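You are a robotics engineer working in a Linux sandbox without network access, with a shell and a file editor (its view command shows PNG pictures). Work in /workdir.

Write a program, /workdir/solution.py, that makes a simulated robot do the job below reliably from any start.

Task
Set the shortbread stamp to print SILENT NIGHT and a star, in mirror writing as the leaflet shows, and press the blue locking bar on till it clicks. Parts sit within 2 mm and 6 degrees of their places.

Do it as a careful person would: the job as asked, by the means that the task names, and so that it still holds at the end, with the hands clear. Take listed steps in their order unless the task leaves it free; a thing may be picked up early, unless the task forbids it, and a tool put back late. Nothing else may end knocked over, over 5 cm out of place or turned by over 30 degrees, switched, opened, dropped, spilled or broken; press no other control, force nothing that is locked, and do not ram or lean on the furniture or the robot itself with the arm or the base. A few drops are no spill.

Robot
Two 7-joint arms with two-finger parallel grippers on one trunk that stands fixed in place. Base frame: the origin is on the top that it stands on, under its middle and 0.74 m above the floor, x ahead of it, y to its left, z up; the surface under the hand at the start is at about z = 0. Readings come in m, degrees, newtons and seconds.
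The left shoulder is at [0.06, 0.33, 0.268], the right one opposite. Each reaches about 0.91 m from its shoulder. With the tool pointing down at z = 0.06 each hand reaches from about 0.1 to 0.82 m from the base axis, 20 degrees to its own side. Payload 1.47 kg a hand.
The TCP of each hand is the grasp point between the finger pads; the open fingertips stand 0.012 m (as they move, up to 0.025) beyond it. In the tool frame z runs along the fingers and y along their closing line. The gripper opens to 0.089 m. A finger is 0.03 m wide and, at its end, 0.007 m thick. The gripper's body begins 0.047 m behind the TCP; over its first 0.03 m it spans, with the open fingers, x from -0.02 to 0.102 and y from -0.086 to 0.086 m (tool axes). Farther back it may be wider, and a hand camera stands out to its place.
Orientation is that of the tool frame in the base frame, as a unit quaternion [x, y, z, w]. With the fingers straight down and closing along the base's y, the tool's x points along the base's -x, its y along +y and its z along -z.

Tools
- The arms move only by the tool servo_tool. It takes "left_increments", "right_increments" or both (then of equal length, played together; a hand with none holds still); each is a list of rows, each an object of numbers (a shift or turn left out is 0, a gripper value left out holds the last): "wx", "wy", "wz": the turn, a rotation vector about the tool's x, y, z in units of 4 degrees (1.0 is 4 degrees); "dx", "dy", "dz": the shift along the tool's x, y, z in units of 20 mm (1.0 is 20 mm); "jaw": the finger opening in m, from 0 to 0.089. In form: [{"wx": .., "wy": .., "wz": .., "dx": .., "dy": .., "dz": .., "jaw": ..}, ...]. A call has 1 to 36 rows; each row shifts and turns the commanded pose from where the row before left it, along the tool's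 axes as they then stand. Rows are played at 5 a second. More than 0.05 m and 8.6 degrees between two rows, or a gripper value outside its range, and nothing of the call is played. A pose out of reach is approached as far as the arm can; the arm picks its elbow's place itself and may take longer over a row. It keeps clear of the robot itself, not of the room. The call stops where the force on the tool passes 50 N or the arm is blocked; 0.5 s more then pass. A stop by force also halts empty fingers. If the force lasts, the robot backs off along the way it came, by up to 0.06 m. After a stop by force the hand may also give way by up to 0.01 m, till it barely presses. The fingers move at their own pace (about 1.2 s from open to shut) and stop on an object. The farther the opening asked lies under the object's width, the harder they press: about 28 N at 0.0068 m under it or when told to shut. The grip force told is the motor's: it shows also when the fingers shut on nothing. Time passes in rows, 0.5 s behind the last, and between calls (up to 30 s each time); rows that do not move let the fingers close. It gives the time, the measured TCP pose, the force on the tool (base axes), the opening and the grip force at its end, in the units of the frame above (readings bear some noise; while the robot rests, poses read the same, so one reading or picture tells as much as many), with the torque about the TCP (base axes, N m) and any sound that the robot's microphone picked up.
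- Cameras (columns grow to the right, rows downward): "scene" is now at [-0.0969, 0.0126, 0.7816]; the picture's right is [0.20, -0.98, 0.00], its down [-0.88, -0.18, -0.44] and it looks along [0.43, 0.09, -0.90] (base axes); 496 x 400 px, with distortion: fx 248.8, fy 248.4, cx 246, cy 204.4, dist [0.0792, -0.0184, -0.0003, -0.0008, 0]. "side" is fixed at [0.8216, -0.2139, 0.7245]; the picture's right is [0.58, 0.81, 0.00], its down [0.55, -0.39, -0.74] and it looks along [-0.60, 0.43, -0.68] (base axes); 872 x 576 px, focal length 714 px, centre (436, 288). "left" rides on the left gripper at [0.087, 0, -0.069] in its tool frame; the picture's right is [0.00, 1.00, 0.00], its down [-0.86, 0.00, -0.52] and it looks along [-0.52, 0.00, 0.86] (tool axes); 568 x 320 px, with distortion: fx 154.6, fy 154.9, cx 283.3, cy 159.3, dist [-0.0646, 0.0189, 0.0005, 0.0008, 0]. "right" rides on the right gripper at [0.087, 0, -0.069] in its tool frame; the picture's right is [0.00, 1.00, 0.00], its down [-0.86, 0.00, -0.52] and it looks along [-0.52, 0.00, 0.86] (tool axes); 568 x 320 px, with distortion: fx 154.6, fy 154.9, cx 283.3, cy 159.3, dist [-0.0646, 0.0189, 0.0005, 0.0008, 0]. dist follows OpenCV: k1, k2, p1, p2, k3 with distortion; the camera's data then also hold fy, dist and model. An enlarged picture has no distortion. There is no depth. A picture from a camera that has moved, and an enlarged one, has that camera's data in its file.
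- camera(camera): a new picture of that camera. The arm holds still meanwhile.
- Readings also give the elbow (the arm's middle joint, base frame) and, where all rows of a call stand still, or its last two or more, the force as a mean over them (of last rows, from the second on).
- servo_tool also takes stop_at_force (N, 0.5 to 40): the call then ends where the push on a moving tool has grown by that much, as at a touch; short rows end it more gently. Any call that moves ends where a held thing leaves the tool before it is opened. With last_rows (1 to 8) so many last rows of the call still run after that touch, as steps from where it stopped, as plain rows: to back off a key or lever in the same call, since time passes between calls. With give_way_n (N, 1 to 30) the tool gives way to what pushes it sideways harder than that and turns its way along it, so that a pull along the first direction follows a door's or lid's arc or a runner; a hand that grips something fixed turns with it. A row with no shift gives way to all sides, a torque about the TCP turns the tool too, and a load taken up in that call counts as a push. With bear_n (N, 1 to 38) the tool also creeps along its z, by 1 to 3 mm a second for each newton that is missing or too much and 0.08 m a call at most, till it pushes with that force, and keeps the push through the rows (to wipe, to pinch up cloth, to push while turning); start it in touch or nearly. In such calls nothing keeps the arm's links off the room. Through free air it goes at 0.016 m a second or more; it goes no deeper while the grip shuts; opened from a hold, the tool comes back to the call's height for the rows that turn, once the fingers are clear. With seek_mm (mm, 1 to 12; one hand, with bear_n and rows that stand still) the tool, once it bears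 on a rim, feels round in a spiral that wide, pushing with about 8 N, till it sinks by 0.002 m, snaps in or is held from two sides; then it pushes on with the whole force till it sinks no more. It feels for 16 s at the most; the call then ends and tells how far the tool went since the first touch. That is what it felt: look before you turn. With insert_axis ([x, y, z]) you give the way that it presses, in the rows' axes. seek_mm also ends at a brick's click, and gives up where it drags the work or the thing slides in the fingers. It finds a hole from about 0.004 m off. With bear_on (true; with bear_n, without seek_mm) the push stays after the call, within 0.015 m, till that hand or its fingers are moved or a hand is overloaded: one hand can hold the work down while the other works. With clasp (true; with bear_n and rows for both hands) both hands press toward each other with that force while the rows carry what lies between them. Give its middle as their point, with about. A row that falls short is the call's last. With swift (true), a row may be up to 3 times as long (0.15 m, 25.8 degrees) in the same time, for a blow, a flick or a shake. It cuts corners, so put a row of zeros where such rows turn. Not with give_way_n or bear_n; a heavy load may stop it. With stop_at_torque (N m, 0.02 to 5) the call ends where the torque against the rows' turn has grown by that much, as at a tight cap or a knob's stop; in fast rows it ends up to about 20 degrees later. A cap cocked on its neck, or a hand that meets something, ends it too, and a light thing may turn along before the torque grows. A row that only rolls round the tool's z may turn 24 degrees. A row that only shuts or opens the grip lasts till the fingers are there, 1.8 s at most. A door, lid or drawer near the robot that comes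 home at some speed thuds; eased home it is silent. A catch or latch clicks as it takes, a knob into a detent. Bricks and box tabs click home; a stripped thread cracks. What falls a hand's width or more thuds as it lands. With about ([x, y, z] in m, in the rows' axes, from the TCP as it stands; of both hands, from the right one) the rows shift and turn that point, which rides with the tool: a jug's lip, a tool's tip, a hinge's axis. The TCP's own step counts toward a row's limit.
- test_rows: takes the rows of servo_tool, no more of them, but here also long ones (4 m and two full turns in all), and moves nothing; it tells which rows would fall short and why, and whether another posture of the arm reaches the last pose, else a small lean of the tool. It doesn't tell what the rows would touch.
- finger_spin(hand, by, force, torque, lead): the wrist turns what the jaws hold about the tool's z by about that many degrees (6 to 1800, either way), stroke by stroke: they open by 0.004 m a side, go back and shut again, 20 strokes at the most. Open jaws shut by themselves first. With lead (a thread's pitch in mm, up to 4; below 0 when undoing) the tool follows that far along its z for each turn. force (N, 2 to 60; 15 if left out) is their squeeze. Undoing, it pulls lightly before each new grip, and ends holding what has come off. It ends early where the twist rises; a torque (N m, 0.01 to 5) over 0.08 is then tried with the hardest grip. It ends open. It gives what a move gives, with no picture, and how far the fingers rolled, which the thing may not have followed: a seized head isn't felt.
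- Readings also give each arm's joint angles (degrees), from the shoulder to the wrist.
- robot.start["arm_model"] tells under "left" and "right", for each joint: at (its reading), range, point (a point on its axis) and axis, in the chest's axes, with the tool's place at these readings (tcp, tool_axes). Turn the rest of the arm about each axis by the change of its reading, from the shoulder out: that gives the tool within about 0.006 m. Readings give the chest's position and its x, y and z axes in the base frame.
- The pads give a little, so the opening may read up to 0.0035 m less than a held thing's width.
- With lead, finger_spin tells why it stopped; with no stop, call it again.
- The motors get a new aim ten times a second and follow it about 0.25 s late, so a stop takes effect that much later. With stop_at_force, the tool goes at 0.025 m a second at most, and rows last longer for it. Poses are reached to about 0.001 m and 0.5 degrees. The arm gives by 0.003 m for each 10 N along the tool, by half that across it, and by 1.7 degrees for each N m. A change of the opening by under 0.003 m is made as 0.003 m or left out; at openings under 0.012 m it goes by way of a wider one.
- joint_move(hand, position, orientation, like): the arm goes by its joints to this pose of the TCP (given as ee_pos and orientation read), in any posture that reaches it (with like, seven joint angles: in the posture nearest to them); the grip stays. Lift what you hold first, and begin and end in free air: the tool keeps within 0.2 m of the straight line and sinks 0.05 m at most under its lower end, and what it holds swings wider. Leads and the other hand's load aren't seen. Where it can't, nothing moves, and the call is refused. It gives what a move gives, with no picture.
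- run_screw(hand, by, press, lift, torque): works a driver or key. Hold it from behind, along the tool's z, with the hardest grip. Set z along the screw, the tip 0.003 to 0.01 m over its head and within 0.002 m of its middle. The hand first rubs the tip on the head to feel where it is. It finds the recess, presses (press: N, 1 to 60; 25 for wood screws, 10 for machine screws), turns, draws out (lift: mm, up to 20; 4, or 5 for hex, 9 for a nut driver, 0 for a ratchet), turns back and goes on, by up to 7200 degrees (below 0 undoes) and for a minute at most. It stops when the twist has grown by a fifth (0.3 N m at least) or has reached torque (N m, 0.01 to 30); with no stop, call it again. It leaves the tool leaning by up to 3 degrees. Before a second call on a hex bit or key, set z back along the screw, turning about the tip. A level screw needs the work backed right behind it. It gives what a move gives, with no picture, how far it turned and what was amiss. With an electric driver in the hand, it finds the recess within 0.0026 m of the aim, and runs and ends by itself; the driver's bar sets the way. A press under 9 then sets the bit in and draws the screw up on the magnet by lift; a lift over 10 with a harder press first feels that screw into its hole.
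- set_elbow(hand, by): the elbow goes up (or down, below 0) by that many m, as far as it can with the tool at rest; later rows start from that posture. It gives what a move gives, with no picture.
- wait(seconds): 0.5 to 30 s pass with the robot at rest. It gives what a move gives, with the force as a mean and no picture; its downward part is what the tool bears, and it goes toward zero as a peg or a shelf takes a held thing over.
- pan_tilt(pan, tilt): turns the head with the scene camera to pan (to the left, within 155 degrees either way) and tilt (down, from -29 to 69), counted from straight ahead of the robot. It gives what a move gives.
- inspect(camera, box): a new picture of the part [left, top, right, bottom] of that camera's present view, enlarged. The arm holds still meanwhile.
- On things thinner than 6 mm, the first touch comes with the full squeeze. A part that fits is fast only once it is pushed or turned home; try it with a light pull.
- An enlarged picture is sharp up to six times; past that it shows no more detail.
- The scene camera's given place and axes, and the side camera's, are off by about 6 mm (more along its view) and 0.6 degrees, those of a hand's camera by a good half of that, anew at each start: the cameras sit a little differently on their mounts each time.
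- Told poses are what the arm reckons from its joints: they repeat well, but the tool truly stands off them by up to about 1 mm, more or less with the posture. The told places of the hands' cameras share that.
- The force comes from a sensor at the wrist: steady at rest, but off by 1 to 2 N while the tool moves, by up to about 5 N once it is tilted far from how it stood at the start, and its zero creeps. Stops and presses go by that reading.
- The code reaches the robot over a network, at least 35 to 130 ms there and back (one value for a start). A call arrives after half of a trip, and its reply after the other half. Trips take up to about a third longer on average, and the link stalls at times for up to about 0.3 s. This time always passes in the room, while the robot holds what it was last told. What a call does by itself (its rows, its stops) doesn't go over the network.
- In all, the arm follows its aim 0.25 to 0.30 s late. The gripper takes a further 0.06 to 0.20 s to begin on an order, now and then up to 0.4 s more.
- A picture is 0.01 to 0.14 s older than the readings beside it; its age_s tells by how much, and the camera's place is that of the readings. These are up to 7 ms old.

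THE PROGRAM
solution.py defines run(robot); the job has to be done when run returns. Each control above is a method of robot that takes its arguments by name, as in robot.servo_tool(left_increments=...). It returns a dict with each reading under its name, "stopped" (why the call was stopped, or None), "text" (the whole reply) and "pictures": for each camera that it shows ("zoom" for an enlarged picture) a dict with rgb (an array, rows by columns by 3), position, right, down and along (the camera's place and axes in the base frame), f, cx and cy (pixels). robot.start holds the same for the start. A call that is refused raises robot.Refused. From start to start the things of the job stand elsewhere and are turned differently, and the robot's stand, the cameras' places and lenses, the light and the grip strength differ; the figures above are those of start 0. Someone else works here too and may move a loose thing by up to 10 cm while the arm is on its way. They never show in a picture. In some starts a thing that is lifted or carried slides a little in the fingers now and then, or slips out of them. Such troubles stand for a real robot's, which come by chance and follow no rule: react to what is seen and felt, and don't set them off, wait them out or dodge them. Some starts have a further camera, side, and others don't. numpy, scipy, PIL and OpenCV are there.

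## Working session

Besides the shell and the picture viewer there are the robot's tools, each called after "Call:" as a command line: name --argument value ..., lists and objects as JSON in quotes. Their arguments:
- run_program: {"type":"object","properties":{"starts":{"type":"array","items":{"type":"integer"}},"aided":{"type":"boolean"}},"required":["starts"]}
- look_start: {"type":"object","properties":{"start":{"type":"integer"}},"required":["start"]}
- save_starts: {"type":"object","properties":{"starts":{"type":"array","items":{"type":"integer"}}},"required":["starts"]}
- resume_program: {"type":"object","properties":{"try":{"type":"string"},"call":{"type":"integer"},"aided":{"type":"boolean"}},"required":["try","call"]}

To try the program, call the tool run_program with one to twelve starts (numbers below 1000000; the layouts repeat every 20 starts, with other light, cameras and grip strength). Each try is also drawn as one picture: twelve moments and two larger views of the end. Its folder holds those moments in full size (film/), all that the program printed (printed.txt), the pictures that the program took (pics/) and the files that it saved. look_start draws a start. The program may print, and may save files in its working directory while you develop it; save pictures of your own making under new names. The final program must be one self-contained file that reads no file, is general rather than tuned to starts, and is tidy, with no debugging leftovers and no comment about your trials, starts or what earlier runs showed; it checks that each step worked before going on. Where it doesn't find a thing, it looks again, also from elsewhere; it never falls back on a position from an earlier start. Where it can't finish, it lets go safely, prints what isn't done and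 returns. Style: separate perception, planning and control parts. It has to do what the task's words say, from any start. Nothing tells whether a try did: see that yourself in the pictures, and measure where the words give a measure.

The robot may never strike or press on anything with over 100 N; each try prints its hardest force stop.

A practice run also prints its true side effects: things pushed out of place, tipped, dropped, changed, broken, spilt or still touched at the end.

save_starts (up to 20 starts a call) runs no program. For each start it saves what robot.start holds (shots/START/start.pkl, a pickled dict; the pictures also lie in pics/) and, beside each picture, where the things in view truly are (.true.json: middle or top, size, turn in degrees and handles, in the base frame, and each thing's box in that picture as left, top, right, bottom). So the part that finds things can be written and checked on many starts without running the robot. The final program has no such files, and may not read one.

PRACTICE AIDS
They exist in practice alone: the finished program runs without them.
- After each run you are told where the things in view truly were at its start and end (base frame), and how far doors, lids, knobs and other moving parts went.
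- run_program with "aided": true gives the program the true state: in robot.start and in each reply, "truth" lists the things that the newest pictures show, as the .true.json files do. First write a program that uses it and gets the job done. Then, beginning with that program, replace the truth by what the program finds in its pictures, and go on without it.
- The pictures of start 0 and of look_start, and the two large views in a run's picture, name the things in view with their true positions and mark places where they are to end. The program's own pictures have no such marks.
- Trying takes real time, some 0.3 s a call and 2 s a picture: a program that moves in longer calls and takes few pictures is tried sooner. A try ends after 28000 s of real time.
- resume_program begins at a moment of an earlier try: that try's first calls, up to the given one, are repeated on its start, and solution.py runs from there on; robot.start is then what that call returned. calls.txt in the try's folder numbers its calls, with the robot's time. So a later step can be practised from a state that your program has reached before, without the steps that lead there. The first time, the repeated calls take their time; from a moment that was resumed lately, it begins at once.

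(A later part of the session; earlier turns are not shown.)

```bash
cd /workdir; cat src/e_finding.py
```

```text
# =============================================================================
# Perception: finding the board, the leaflet, the plate and the bar
# =============================================================================

def work_area(y, side):
    """The corners of the part of the table that one arm looks over from a place at this y."""
    return np.array([(x, y + side * aside, 0) for x in (0.08, 0.52) for aside in (-0.19, 0.34)])


def table_map(views, level):
    return Patch(views, frame((0.32, 0, level)), (0.27, 0.66), MM)


def opened(mask, size):
    """The mask without its parts that are thinner than size."""
    disc = cv2.getStructuringElement(cv2.MORPH_ELLIPSE, (size, size))
    return cv2.morphologyEx(mask.astype(np.uint8), cv2.MORPH_OPEN, disc) > 0


def closed(mask, size):
    return ~opened(~mask, size)


def blobs(mask, least_area):
    """The connected parts of a mask, the largest first."""
    _, labels, stats, _ = cv2.connectedComponentsWithStats(mask.astype(np.uint8))
    areas = stats[:, cv2.CC_STAT_AREA]
    return [labels == k for k in np.argsort(-areas) if k and areas[k] >= least_area]


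def rectangle_around(points):
    """The level pose (x along its length), the length and the width of the least rectangle."""
    middle, sizes, angle = cv2.minAreaRect((points[:, :2] / MM).astype(np.float32))
    pose = frame([*np.array(middle) * MM, points[0, 2]]) @ turned(Z, angle + 90 * (sizes[1] > sizes[0]))
    return pose, max(sizes) * MM, min(sizes) * MM


def is_green(green, blue):
    return (green > 0.14) & (green > blue)


def is_blue(green, blue):
    return blue - green > 0.22


def table_tint(patch, board):
    """The tints of the table top beside the board."""
    around = patch.seen & patch.covered_by(board.grown(np.array([0.05, 0.05, 0])))
    around &= ~patch.covered_by(board.grown(4 * MM))
    return [np.median(tint[around]) for tint in patch.tints()] if around.any() else [-0.2, -0.55]


def find_board(stations):
    """The green board's box, from the pictures of one or more places."""
    patches = [table_map(views, BOARD_TOP) for views in stations]
    parts = [patch.points[blob] for patch in patches
             for blob in blobs(opened(patch.seen & is_green(*patch.tints()), 9), 4000)]
    if not parts:
        return None
    pose, length, width = rectangle_around(np.concatenate(parts))
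    return Boxes.spanning(block(length / MM - 1, width / MM - 1, -BOARD_TOP / MM, 0)).at(pose)


def find_leaflet(stations, board):
    """The leaflet that leans behind the board; if it isn't made out, a wall along the board."""
    far_edge, foot = board.corners()[:, 0].max(), []
    for views in stations:
        patch = table_map(views, 0)
        wood = table_tint(patch, board)[1]
        paper = patch.seen & (patch.tints()[1] > 0.55 * wood) & ~patch.covered_by(board.grown(3 * MM))
        paper &= patch.points[..., 0] > far_edge - 0.03
        paper &= np.abs(patch.points[..., 1] - board.poses[0, 1, 3]) < 0.38
        for blob in blobs(opened(closed(paper, 21), 35), 2500)[:1]:
            rows = np.flatnonzero(blob.any(axis=1))
            foot.append(patch.points[rows, blob[rows].argmax(axis=1), :2])
    foot = np.concatenate(foot) if foot else np.zeros((0, 2))
    if len(foot) > 100:
        straight = np.abs(foot[:, 0] - np.percentile(foot[:, 0], 30)) < 0.015
        for tolerance in (8 * MM, 3 * MM, 2 * MM):
            line = np.polyfit(foot[straight, 1], foot[straight, 0], 1)
            straight = np.abs(np.polyval(line, foot[:, 1]) - foot[:, 0]) < tolerance
            if straight.sum() < 100:
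                break
        else:
            return leaflet_box(line[1], line[0], foot[straight, 1].min() - 0.02, foot[straight, 1].max() + 0.02)
    return leaflet_box(far_edge)


def track_plate(views, pose, filled, give=AS_SEEN):
    """The plate near a known pose, or None. Seated letters guide the fit where no pocket shows."""
    shape = plate_shape(filled)
    letters = [LETTER_OUTLINES[slot.letter][::4].moved(slot.seat[:3, 3]) for slot in filled]
    fit = fit_outline(views, Shape(joined([shape.outline, *letters]), shape.solid), pose, 3 * MM, give)
    fit = fit_outline(views, shape, fit.pose, 1.5 * MM, np.minimum(give, NEARLY_KNOWN))
    return fit if fit.support > 0.7 and fit.samples > 60 else None


def find_plate(views, filled, give=AS_SEEN):
    """The plate, found by its red stripe, of which a part may be hidden or in glare; or None."""
    patch, shape, fits = table_map(views, PLATE_TOP), plate_shape(filled), []
    green = patch.tints()[0]
    redder = cv2.morphologyEx(green, cv2.MORPH_BLACKHAT, np.ones((15, 15)))
    for blob in blobs(closed(patch.seen & (redder > 0.22) & (green < -0.25), 5), 150):
        stripe, length, width = rectangle_around(patch.points[blob])
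        if 0.05 < length < 0.19 and width < 0.016:
            steps = int(np.ceil(max(STRIPE[1, 0] - length / 2, MM) / (7 * MM)))
            for turn, step in itertools.product((0, 180), range(-steps, steps + 1)):
                pose = stripe @ turned(Z, turn) @ frame(7 * MM * step * X - STRIPE_MIDDLE)
                fits.append(fit_outline(views, shape, pose, 4 * MM, give))
    return track_plate(views, max(fits, key=lambda fit: fit.support).pose, filled, give) if fits else None


def white_of(view, plate):
    """The colour that a camera gives to the plate's white."""
    colour = np.median(Patch([view], plate, (0.05, 0.015), MM).rgb, axis=(0, 1))
    return colour / colour.mean()


def find_bar(stations, scene):
    """The bar's rough pose, from its blue, or None."""
    patches, fits = [table_map(views, BOARD_TOP + 0.012) for views in stations], []
    masks = [patch.seen & is_blue(*patch.tints()) & ~patch.covered_by(scene.leaflet) for patch in patches]
    eye = np.mean([patch.eye for patch in patches], axis=0)
    for blob in blobs(opened(closed(np.any(masks, axis=0), 9), 15), 3000)[:3]:
        pose, length, width = rectangle_around(patches[0].points[blob])
        if 0.13 < length < 0.2 and width < 0.075:
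            on_plate = BAR.solid.at(pose).gap_to(scene.stamp()) < 0
            levels = (0.004, 0.011, 0.017) + (0.026, 0.034, 0.042) * on_plate
            for z, along in itertools.product(levels, (0, -5 * MM, 5 * MM)):
                top = slide_to_level(eye, apply(pose, along * X), z + BLADE[1, 2])
                guess = levelled(shifted(pose, top - pose[:3, 3]), z)
                fits.append(fit_outline(sum(stations, []), BAR, guess, 4 * MM, (1, 1, 4 * MM, 4, 4, 90)))
    return best_fit(fits).pose if fits else None


def track_bar(view, pose):
    """The bar near a known pose, of which the height is least sure; or None."""
    give = (1, 1, 3 * MM, 2, 2, 90)
    starts = [shifted(pose, rise * MM * Z) for rise in (0, -7, 7, -14, 14)]
    fits = [fit_outline([view], BAR, start, reach * MM, give) for start in starts for reach in (2, 5)]
    fit = max((fit_outline([view], BAR, fit.pose, 1.5 * MM, give) for fit in fits), key=lambda fit: fit.support)
    return fit if fit.support > 0.5 else None


# =============================================================================
# Perception: finding and reading tiles
# =============================================================================

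TILE_TINT, TILE_YELLOWNESS = (-0.04, -0.2), 0.08
READING_STEP, READING_RADIUS = 0.75 * MM, 12


def pocket_tint(patch, scene):
    """The blue tint of the plate where there is no glare, judged from its pockets and from the tiles in them."""
    blue, tints = patch.tints()[1], []
    for slot in SLOTS:
        filled = slot in scene.filled
        face = Boxes.spanning(block(14, 14, 19 * filled, 19 * filled)).at(scene.plate @ slot.seat)
        if (seen := patch.seen & patch.covered_by(face)).any():
            tints.append(np.median(blue[seen]) + TILE_YELLOWNESS * filled)
    return np.median(tints or [0])


def tile_coloured(patch, scene):
    """The mask of what has a tile's colour on the board, on the plate or on the table nearby."""
    green, blue = patch.tints()
    wood = table_tint(patch, scene.board)
    toward_tile = np.subtract(TILE_TINT, wood)
    likeness = ((green - wood[0]) * toward_tile[0] + (blue - wood[1]) * toward_tile[1]) / (toward_tile @ toward_tile)
    on_board = patch.covered_by(scene.board.grown(np.array([-3 * MM, -3 * MM, 0])))
    mask = (on_board | (likeness > 0.45)) & ~is_green(green, blue) & ~is_blue(green, blue)
    on_plate = patch.covered_by(Boxes.spanning(PLATE_BODY).at(scene.plate).grown(1.5 * MM))
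    yellower = on_plate & (blue < pocket_tint(patch, scene) - TILE_YELLOWNESS / 2) & (green > -0.3)
    mask[on_plate] = closed(opened(yellower, 3), 13)[on_plate]
    return mask & patch.seen & patch.covered_by(scene.board.grown(np.array([0.13, 0.13, 0]))), on_board & ~on_plate


def tile_spots(views, scene):
    """Places in this half of the table where a tile may lie, and boxes round lesser things on the board."""
    def in_this_half(blob):
        inward = np.sign(views[0].pose[1, 1])
        return inward * (patch.points[blob][:, 1].mean() - scene.board.poses[0, 1, 3]) < 0.015

    patch = table_map(views, BOARD_TOP + 0.012)
    mask, on_board = tile_coloured(patch, scene)
    seated = [TILE_SOLID.at(scene.plate @ slot.seat) for slot in scene.filled]
    mask &= ~patch.covered_by(scene.leaflet + joined([views[0].blockers, *seated]).grown(2 * MM))
    spots, boxes = [], [NO_BOXES]
    for blob in filter(in_this_half, blobs(opened(closed(mask, 5), 11), 130)):
        points = patch.points[blob]
        pose, length, width = rectangle_around(points)
        if length < 0.09 and (width > 0.016 or length < 0.035):
            order = np.argsort(apply(inverse(pose), points)[:, 0])
            spots += [points[part].mean(axis=0) for part in np.array_split(order, 1 + len(points) // 950)]
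            mask &= cv2.dilate(blob.astype(np.uint8), np.ones((9, 9))) == 0
    for blob in filter(in_this_half, blobs(opened(mask & on_board, 5), 40)):
        pose, length, width = rectangle_around(slide_to_level(patch.eye, patch.points[blob], BOARD_TOP + 0.006))
        boxes.append(Boxes.spanning(block(length / MM, width / MM, -6, 2)).at(pose))
    return spots, joined(boxes)


def normalised(rows):
    return unit(rows - rows.mean(axis=-1, keepdims=True))


@functools.cache
def letter_patterns():
    """The disc that is read, and for every letter and turn how bright it looks there."""
    x, y = np.meshgrid(*[np.arange(-READING_RADIUS, READING_RADIUS + 1)] * 2)
    disc = np.hypot(x, y) <= READING_RADIUS + 0.3
    points = np.column_stack([x[disc], y[disc], 0 * x[disc]]) * READING_STEP
    names, patterns = [], []
    for letter in LETTERS:
        blurred = cv2.GaussianBlur(255 - letter_mask(letter), (0, 0), 14)
        for turn in np.arange(0, 360, 7.5):
            columns, rows, _ = np.round(apply(turned(Z, -turn), points) / MM * 20 + 200).astype(int).T
            names.append((letter, turn))
            patterns.append(blurred[rows, columns])
    return disc, names, normalised(np.array(patterns, np.float32))


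@dataclass
class Reading:
    """A letter, the tile pose that it stands for and how well it matches, up to 1."""
    letter: str
    pose: np.ndarray
    match: float


def read_letters(views, pose, slack, count):
    """The letters that best match the face of a tile at about this pose, each at another place."""
    disc, names, patterns = letter_patterns()
    patch = Patch(views, pose @ frame(LETTER_LEVEL * Z), [slack + READING_RADIUS * READING_STEP] * 2, READING_STEP)
    windows = np.lib.stride_tricks.sliding_window_view(np.log(patch.rgb.mean(axis=2) + 10), disc.shape)
    matches, readings = normalised(windows[:, :, disc]) @ patterns.T, []
    for _ in range(count):
        row, column, best = np.unravel_index(matches.argmax(), matches.shape)
        letter, turn = names[best]
        foot = patch.point_at((column + READING_RADIUS, row + READING_RADIUS)) - LETTER_LEVEL * pose[:3, 2]
        readings.append(Reading(letter, shifted(pose, foot - pose[:3, 3]) @ turned(Z, turn), float(matches.max())))
        matches[max(row - 3, 0):row + 4, max(column - 3, 0):column + 4] = -1
    return readings


def fit_firmly(views, shape, starts, reach, give):
    """The best fit from these starts; a poor one is tried again from a little beside."""
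    def settled(start):
        return fit_outline(views, shape, fit_outline(views, shape, start, reach, give).pose, MM, give)

    fit = best_fit(map(settled, starts))
    if 0.25 < fit.support < 0.72:
        fit = best_fit([fit] + [settled(shifted(fit.pose, 1.4 * MM * way)) for way in (X, -X, Y, -Y)])
    return fit


def turns_open(letter, pose):
    """The poses that a tile may have, for all that its letter tells."""
    return [pose @ turned(Z, turn) for turn in {None: (0, 90), "*": (0, 45, 90, 135)}.get(letter, (0,))]


def upright_tile(views, foot, least_support):
    """The tile that stands upright with its foot near this point, or None."""
    readings = [reading for reading in read_letters(views, frame(foot), 8 * MM, 3) if reading.match > 0.62]
    for reading in readings:
        fit = fit_firmly(views, TILE_SHAPES[reading.letter], turns_open(reading.letter, reading.pose), 2 * MM, RESTING)
        if fit.support > least_support:
            return Tile(fit.pose, reading.letter)
    return None


def foot_under(spot, view, level):
    """Where a tile that was seen at a spot would stand on this level."""
    return np.append(slide_to_level(view.eye, spot, level + 0.011)[:2], level)


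def find_tiles(stations, scene):
    """The tiles that plainly stand on the board, the spots that need a closer look, and clutter."""
    spots, clutter = zip(*(tile_spots(views, scene) for views in stations))
    inner = scene.board.grown(np.array([-0.012, -0.012, 0.05]))
    others = joined([scene.stamp()] + ([] if scene.bar is None else [BAR.solid.at(scene.bar)]))
    tiles, doubtful = [], []
    for views, found in zip(stations, spots):
        for spot in found:
            if inner.distance_to(spot[None])[0] < 0 and others.distance_to(spot[None])[0] > 0.014:
                tile = upright_tile(views, foot_under(spot, views[0], BOARD_TOP), 0.6)
                if tile and not is_near(tile.middle, [other.middle for other in tiles], 0.015):
                    tiles.append(tile)
    for spot in sum(spots, []):
        if not is_near(spot, [tile.middle for tile in tiles], 0.018) and not is_near(spot, doubtful, 0.015):
            doubtful.append(spot)
    return tiles, doubtful, joined(clutter)


def clutter_at(spots, scene):
    """Boxes for the spots on the board that neither a known tile nor the stamp accounts for."""
    inner = scene.board.grown(np.array([-5 * MM, -5 * MM, 0.05]))
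    known = joined([scene.stamp()] + [TILE_SOLID.at(tile.pose) for tile in scene.tiles])
    return Boxes.spanning(*(block(24, 24, -12, 12) + spot for spot in spots
                            if inner.distance_to(spot[None])[0] < 0 and known.distance_to(spot[None])[0] > 0.018))


EDGE_DIRECTIONS, SKETCH_RADIUS, SKETCH_SLACK = 8, 20, 11


@functools.cache
def tile_sketches():
    """Turns of a tile that is seen along z, and the edge pixels that it shows in each."""
    shape, side = stepped(FLANGE, BODY, 2.2 * MM, 0), 2 * SKETCH_RADIUS + 1
    outline, turns, cells = shape.outline, [], []
    for tilt in range(0, 181, 9):
        for spin in np.linspace(0, 90, max(1, round(10 * np.sin(np.radians(tilt)))), endpoint=False):
            tipped = turned(X, tilt) @ turned(Z, spin)
            sight = tipped[2, :3]
            shown = np.maximum(outline.top @ sight, outline.side @ sight) > 0.02
            shown &= np.abs(np.cross(outline.top, outline.side) @ sight) < 0.95
            seen = outline[shown & ~shape.solid.grown(-0.15 * MM).hide(sight, outline.points)]
            for roll in range(0, 360, 9):
                turn = turned(Z, roll) @ tipped
                x, y, _ = np.round(apply(turn, seen.points - TILE_MIDDLE) / MM).astype(int).T + SKETCH_RADIUS
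                along = apply(turn, np.cross(seen.top, seen.side))
                direction = np.round(np.arctan2(-along[:, 0], along[:, 1]) / np.pi * EDGE_DIRECTIONS)
                turns.append(turn)
                cells.append(np.unique((direction.astype(int) % EDGE_DIRECTIONS * side + y) * side + x))
    starts = np.cumsum([0] + [len(c) for c in cells])
    return turns, sparse.csr_matrix((np.ones(starts[-1], np.float32), np.concatenate(cells), starts),
                                    shape=(len(turns), EDGE_DIRECTIONS * side ** 2))


def edge_maps(patch):
    """For each direction, how clearly an edge runs near each second pixel of a patch."""
    down, right = np.gradient(np.log(cv2.GaussianBlur(patch.rgb, (0, 0), 0.7) + 25), axis=(0, 1))
    xx, yy, xy = (right ** 2).mean(axis=2), (down ** 2).mean(axis=2), (right * down).mean(axis=2)
    strength, angle = np.hypot(xx - yy, 2 * xy), np.arctan2(2 * xy, xx - yy) / 2
    clear, (rows, columns) = strength / (strength + 0.02 ** 2), np.indices(angle.shape, np.float32)
    for way in (-1, 1):
        beside = cv2.remap(strength, columns + way * np.cos(angle), rows + way * np.sin(angle), cv2.INTER_LINEAR)
        clear *= strength >= beside
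    maps = [clear * np.cos(angle - np.pi * k / EDGE_DIRECTIONS) ** 12 for k in range(EDGE_DIRECTIONS)]
    return np.array([3.2 * cv2.GaussianBlur(m, (0, 0), 1.5)[::2, ::2] for m in maps], np.float32)


def likely_poses(view, spot, scene, count):
    """The poses, unlike one another, in which a tile near the spot best fits a close view."""
    turns, sketches = tile_sketches()
    facing = frame(spot) @ swing(Z, unit(view.eye - spot))
    patch = Patch([view], facing, [(SKETCH_RADIUS + SKETCH_SLACK) * MM] * 2, 0.5 * MM)
    windows = np.lib.stride_tricks.sliding_window_view(edge_maps(patch) - 0.33, [2 * SKETCH_SLACK + 1] * 2, (1, 2))
    scores = sketches @ windows.reshape(sketches.shape[1], -1)
    poses = []
    for best in np.argsort(-scores.max(axis=1))[:40 * count]:
        row, column = np.array(divmod(scores[best].argmax(), 2 * SKETCH_SLACK + 1)) - SKETCH_SLACK
        pose = facing @ frame((column * MM, row * MM, 0)) @ turns[best] @ frame(-TILE_MIDDLE)
        if not any(looks_alike(pose, other) for other in poses):
            poses.append(pose)
        if len(poses) == count:
            break
    return [rested(pose, scene, view.eye) for pose in poses]


def looks_alike(a, b):
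    """Whether two poses of a blank tile are about the same, but for quarter turns."""
    turn = inverse(a) @ b
    return distance(a, b) < 6 * MM and tilt_of(turn) < 15 and abs(wrap(4 * heading_of(turn))) < 4 * 15


def rested(pose, scene, eye):
    """A tile's pose, slid along the line of sight till it rests on the table, the board or the plate."""
    middle, lowest = apply(pose, TILE_MIDDLE), TILE_SOLID.at(pose).lowest()
    bearers = (scene.board + Boxes.spanning(PLATE_BODY).at(scene.plate)).grown(np.array([-2.5, -2.5, -1.5]) * MM)
    for level in (0, BOARD_TOP, np.clip(lowest, PLATE_TOP - POCKET_DEPTH, PLATE_TOP)):
        resting = shifted(pose, slide_to_level(eye, middle, level + middle[2] - lowest) - middle)
        if TILE_SOLID.at(resting).gap_to(bearers) > 0:
            break
    return resting


def laid_flat(pose):
    """The pose of a tile that lies on the side which is lowest in this pose, if it is near one."""
    down = -pose[2, :3]
    side = np.sign(down) * (X if abs(down[0]) > abs(down[1]) else Y)
    down_when_flat = pose[:3, :3] @ unit(side + np.tan(np.radians(LYING_TILT - 90)) * Z)
    middle = frame(apply(pose, TILE_MIDDLE))
    return [middle @ swing(down_when_flat, -Z) @ inverse(middle) @ pose] * bool(down_when_flat[2] < -0.85)


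def study_tile(views, spot, scene):
    """The tile, in whatever pose, that close views from several sides show at a spot; or None."""
    loose, eye = (1, 1, 0.2 * MM, 90, 90, 90), np.mean([view.eye for view in views], axis=0)

    def refined(letter, pose):
        """The fit with every view shifted by the little that its arm may have stood off."""
        pose, shape = rested(pose, scene, eye), TILE_SHAPES[letter]
        places = [fit_firmly([view], shape, [pose], 2 * MM, SLIPPED).pose[:3, 3] for view in views]
        place = np.mean(places, axis=0)
        agreed = [view.shifted(place - own) for view, own in zip(views, places)]
        return fit_firmly(agreed, shape, turns_open(letter, shifted(pose, place - pose[:3, 3])), 2 * MM, loose)

    guesses = [pose for view in views for pose in likely_poses(view, spot, scene, 6)]
    rough = sorted((fit_outline(views, BLANK_TILE, pose, 3 * MM, loose) for pose in guesses), key=lambda f: -f.merit)
    fit, letter = best_fit(refined(None, f.pose) for f in rough[:3]), None
    fit = max((refined(None, pose) for pose in (fit.pose, *laid_flat(fit.pose))), key=lambda fit: fit.support)
    facing = max(views, key=lambda view: unit(view.eye - fit.pose[:3, 3]) @ fit.pose[:3, 2])
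    if unit(facing.eye - fit.pose[:3, 3]) @ fit.pose[:3, 2] > 0.6:
        reading, = read_letters([facing], fit.pose, 2.5 * MM, 1)
        if reading.match > 0.65:
            letter = reading.letter
            fit = refined(letter, shifted(reading.pose, (fit.pose - reading.pose)[:3, 3]))
    if fit.support < 0.58:
        return None
    pose = levelled(fit.pose, fit.pose[2, 3]) if tilt_of(fit.pose) < 6 else fit.pose
    return Tile(rested(pose, scene, eye), letter)


def track_tile(view, tile):
    """The pose in a close view of a tile that is about where it was, or None."""
    fit = fit_firmly([view], TILE_SHAPES[tile.letter], [tile.pose], 2 * MM, RESTING)
    if not (tile.upright and tile.letter):
        return fit.pose if fit.support > 0.5 else None
    better = upright_tile([view], tile.pose[:3, 3], max(0.65, fit.support + 0.02))
    if better is None:
        return fit.pose if fit.support > 0.68 else None
    turned_round = tile.letter in HALF_TURN_ALIKE and angle_between(better.pose, tile.pose) > 90
    return better.pose @ turned(Z, 180 * turned_round) if better.letter == tile.letter else None


def track_held(view, shape, tool, held):
    """The pose in the tool's axes of a part between the fingers, where it may have slid; or None."""
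    def fitted(look, aside, down):
        give = (0.7 if aside or down else 0.45) * MM
        start = tool @ shifted(held, np.array([aside, 0, down]) * MM)
        fit = fit_outline([view], look, start, 1.5 * MM, (give, 0.6 * MM, give, 0.2, 1, 0.3), tool[:3, :3])
        return replace(fit, support=fit.support - 0.05 * bool(aside or down) - 0.015 * abs(aside))

    fits = [fitted(shape, 0, 0)]
    if fits[0].support < 0.72:
        slides = itertools.product((shape, in_glare(shape)), np.arange(-3, 4, 1.5), np.arange(0, 11, 1.5))
        fits = itertools.starmap(fitted, slides)
    fit = max(fits, key=lambda fit: fit.support)
    return inverse(tool) @ fit.pose if fit.support > 0.4 else None


def is_seated(views, plate, slot):
    """Whether slanting views show a tile down in this pocket."""
    seat, shape = plate @ slot.seat, TILE_SHAPES[slot.letter]
    above_plate = Shape(shape.outline[shape.outline.points[:, 2] > BODY[0, 2] + MM], shape.solid)
    fit = fit_firmly(views, above_plate, [seat], 1.5 * MM, RESTING)
    return fit.support > 0.62 and distance(fit.pose, seat) < 1.8 * MM and angle_between(fit.pose, seat) < 5


def reads_right(views, plate, slot):
    """Whether the tile in this pocket shows the right letter, the right way up."""
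    seat = plate @ slot.seat
    reading, = read_letters(views, seat, 3 * MM, 1)
    period = 45 if slot.letter == "*" else 180 if slot.letter in HALF_TURN_ALIKE else 360
    turn = wrap((heading_of(reading.pose) - heading_of(seat)) * 360 / period) * period / 360
    return reading.letter == slot.letter and reading.match > 0.55 and abs(turn) <= 10
```

```bash
cd /workdir; (Q=direct_move timeout 570 python3 trace.py 023_start126 > /tmp/t126.txt 2>&1; grep -n ">>>" /tmp/t126.txt; grep -n -B25 -A25 "no way was found" /tmp/t126.txt | cut -c1-200)
```

```text
8: 53   98s >>> Trouble: a tile is not where it was.
67:345  534s >>> Trouble: no way was found to set N.
81:429  660s >>> The stamp is set and its bar has clicked home.
42-229  360s track_tile G (294 -252 10.0 | h-60 t0) [ 0.6 -1.1  0.4]
43-236  369s track_held [-0.1  0.1 -0.1  0.   0.9  0.1]
44-240  376s feel_in r True [ 0.4 -0.2 -0.2] gap 18.7
45-246  384s track_tile H (321 221 10.0 | h154 t0) [ 0.2 -0.1 -0.6]
46-253  393s track_held [ 0.2  0.2 -0.2 -0.1 -1.2  0.1]
47-257  400s feel_toward l short 6.6 stopped in row 5 (left
48-258  404s feel_in l True [-0.3 -0.  -0.1] gap 18.7
49-263  410s track_tile T (330 120 10.0 | h87 t0) [0.4 0.9 1. ]
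50-270  421s track_held [-0.1 -0.3  0.1  0.  -0.5  0. ]
51-274  426s feel_toward l short 6.2 stopped in row 5 (left
52-276  433s feel_in l True [-0.5  0.3  0.1] gap 18.7
53-279  436s turning_move I (237 270 10.0 | h86 t0) pick (235 270 46 | y176 r-0 p-15) w18 down (294 260 48 | y180 r0 p-5) tile (302 260 12.1 | h90 t10)
54-281  439s track_tile I (237 270 10.0 | h86 t0) [ 0.2  0.3 -0.5]
55-295  458s track_tile I (302 261 10.0 | h90 t0) [-0.9  0.   0.4]
56-302  467s track_held [ 0.1  0.4  0.1 -0.  -1.  -0.1]
57-306  472s feel_toward l short 6.4 stopped in row 4 (left
58-307  476s feel_in l True [-0.  -0.2  0.2] gap 18.7
59-310  478s turning_move * (195 -323 10.0 | h163 t0) pick (198 -317 48 | y73 r0 p30) w18 down (301 -338 51 | y60 r0 p20) tile (301 -338 12.1 | h150 t10)
60-314  488s track_tile * (195 -323 10.0 | h163 t0) [1.4 1.6 0.4]
61-314  488s turning_move * (194 -324 10.0 | h163 t0) pick (196 -325 48 | y163 r0 p-30) w19 down (298 -339 50 | y150 r0 p-20) tile (302 -341 11.9 | h150 t10)
62-316  494s track_tile * (194 -324 10.0 | h163 t0) [-0.9 -0.6  0.3]
63-330  513s track_tile * (301 -340 10.0 | h-30 t0) [-0.2  0.3  0. ]
64-337  522s track_held [ 0.5 -0.6 -3.5  0.   0.1  0.1]
65-341  528s feel_toward r short 5.2 stopped in row 5 (righ
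66-342  532s feel_in r True [ 0.7  0.5 -1. ] gap 18.7
67:345  534s >>> Trouble: no way was found to set N.
68-365  552s find_bar (383 -48 19.2 | h88 t0)
69-365  552s find_tiles JOY doubtful [(314, -417)] clutter 3
70-371  568s study_tile [ 315. -418.   22.] -> None (317 -417 11.7 | h-124 t98)
71-371  568s turning_move None (317 -417 11.7 | h-124 t98) pick (304 -438 33 | y58 r-0 p-8) w19 down (348 -336 47 | y60 r0 p60) tile (343 -346 15.5 | h60 t30)
72-373  574s track_tile None (317 -417 11.7 | h-124 t98) [ 0.1 -0.2  0.1]
73-388  596s track_tile N (345 -341 10.0 | h60 t0) [-0.4  0.  -0.1]
74-395  604s track_held [ 0.6  0.1 -1.9 -0.1 -0.6  0.2]
75-399  611s feel_toward r short 5.7 stopped in row 5 (righ
76-400  614s feel_in r True [ 0.4  0.1 -0.7] gap 18.7
77-409  625s track_bar s0.90 n295 (383 -48 19.2 | h88 t0) [-0.5 -0.5 -1.8  0.1  0.3  0.1]
78-416  633s track_held [-0.3 -0.6  0.3 -0.  -0.2  0.2]
79-420  638s feel_toward r short 8.0 stopped in row 10 (rig
80-421  642s feel_in r True [ 0.3 -0.1  1.1] gap 12.1
81-429  660s >>> The stamp is set and its bar has clicked home.
```

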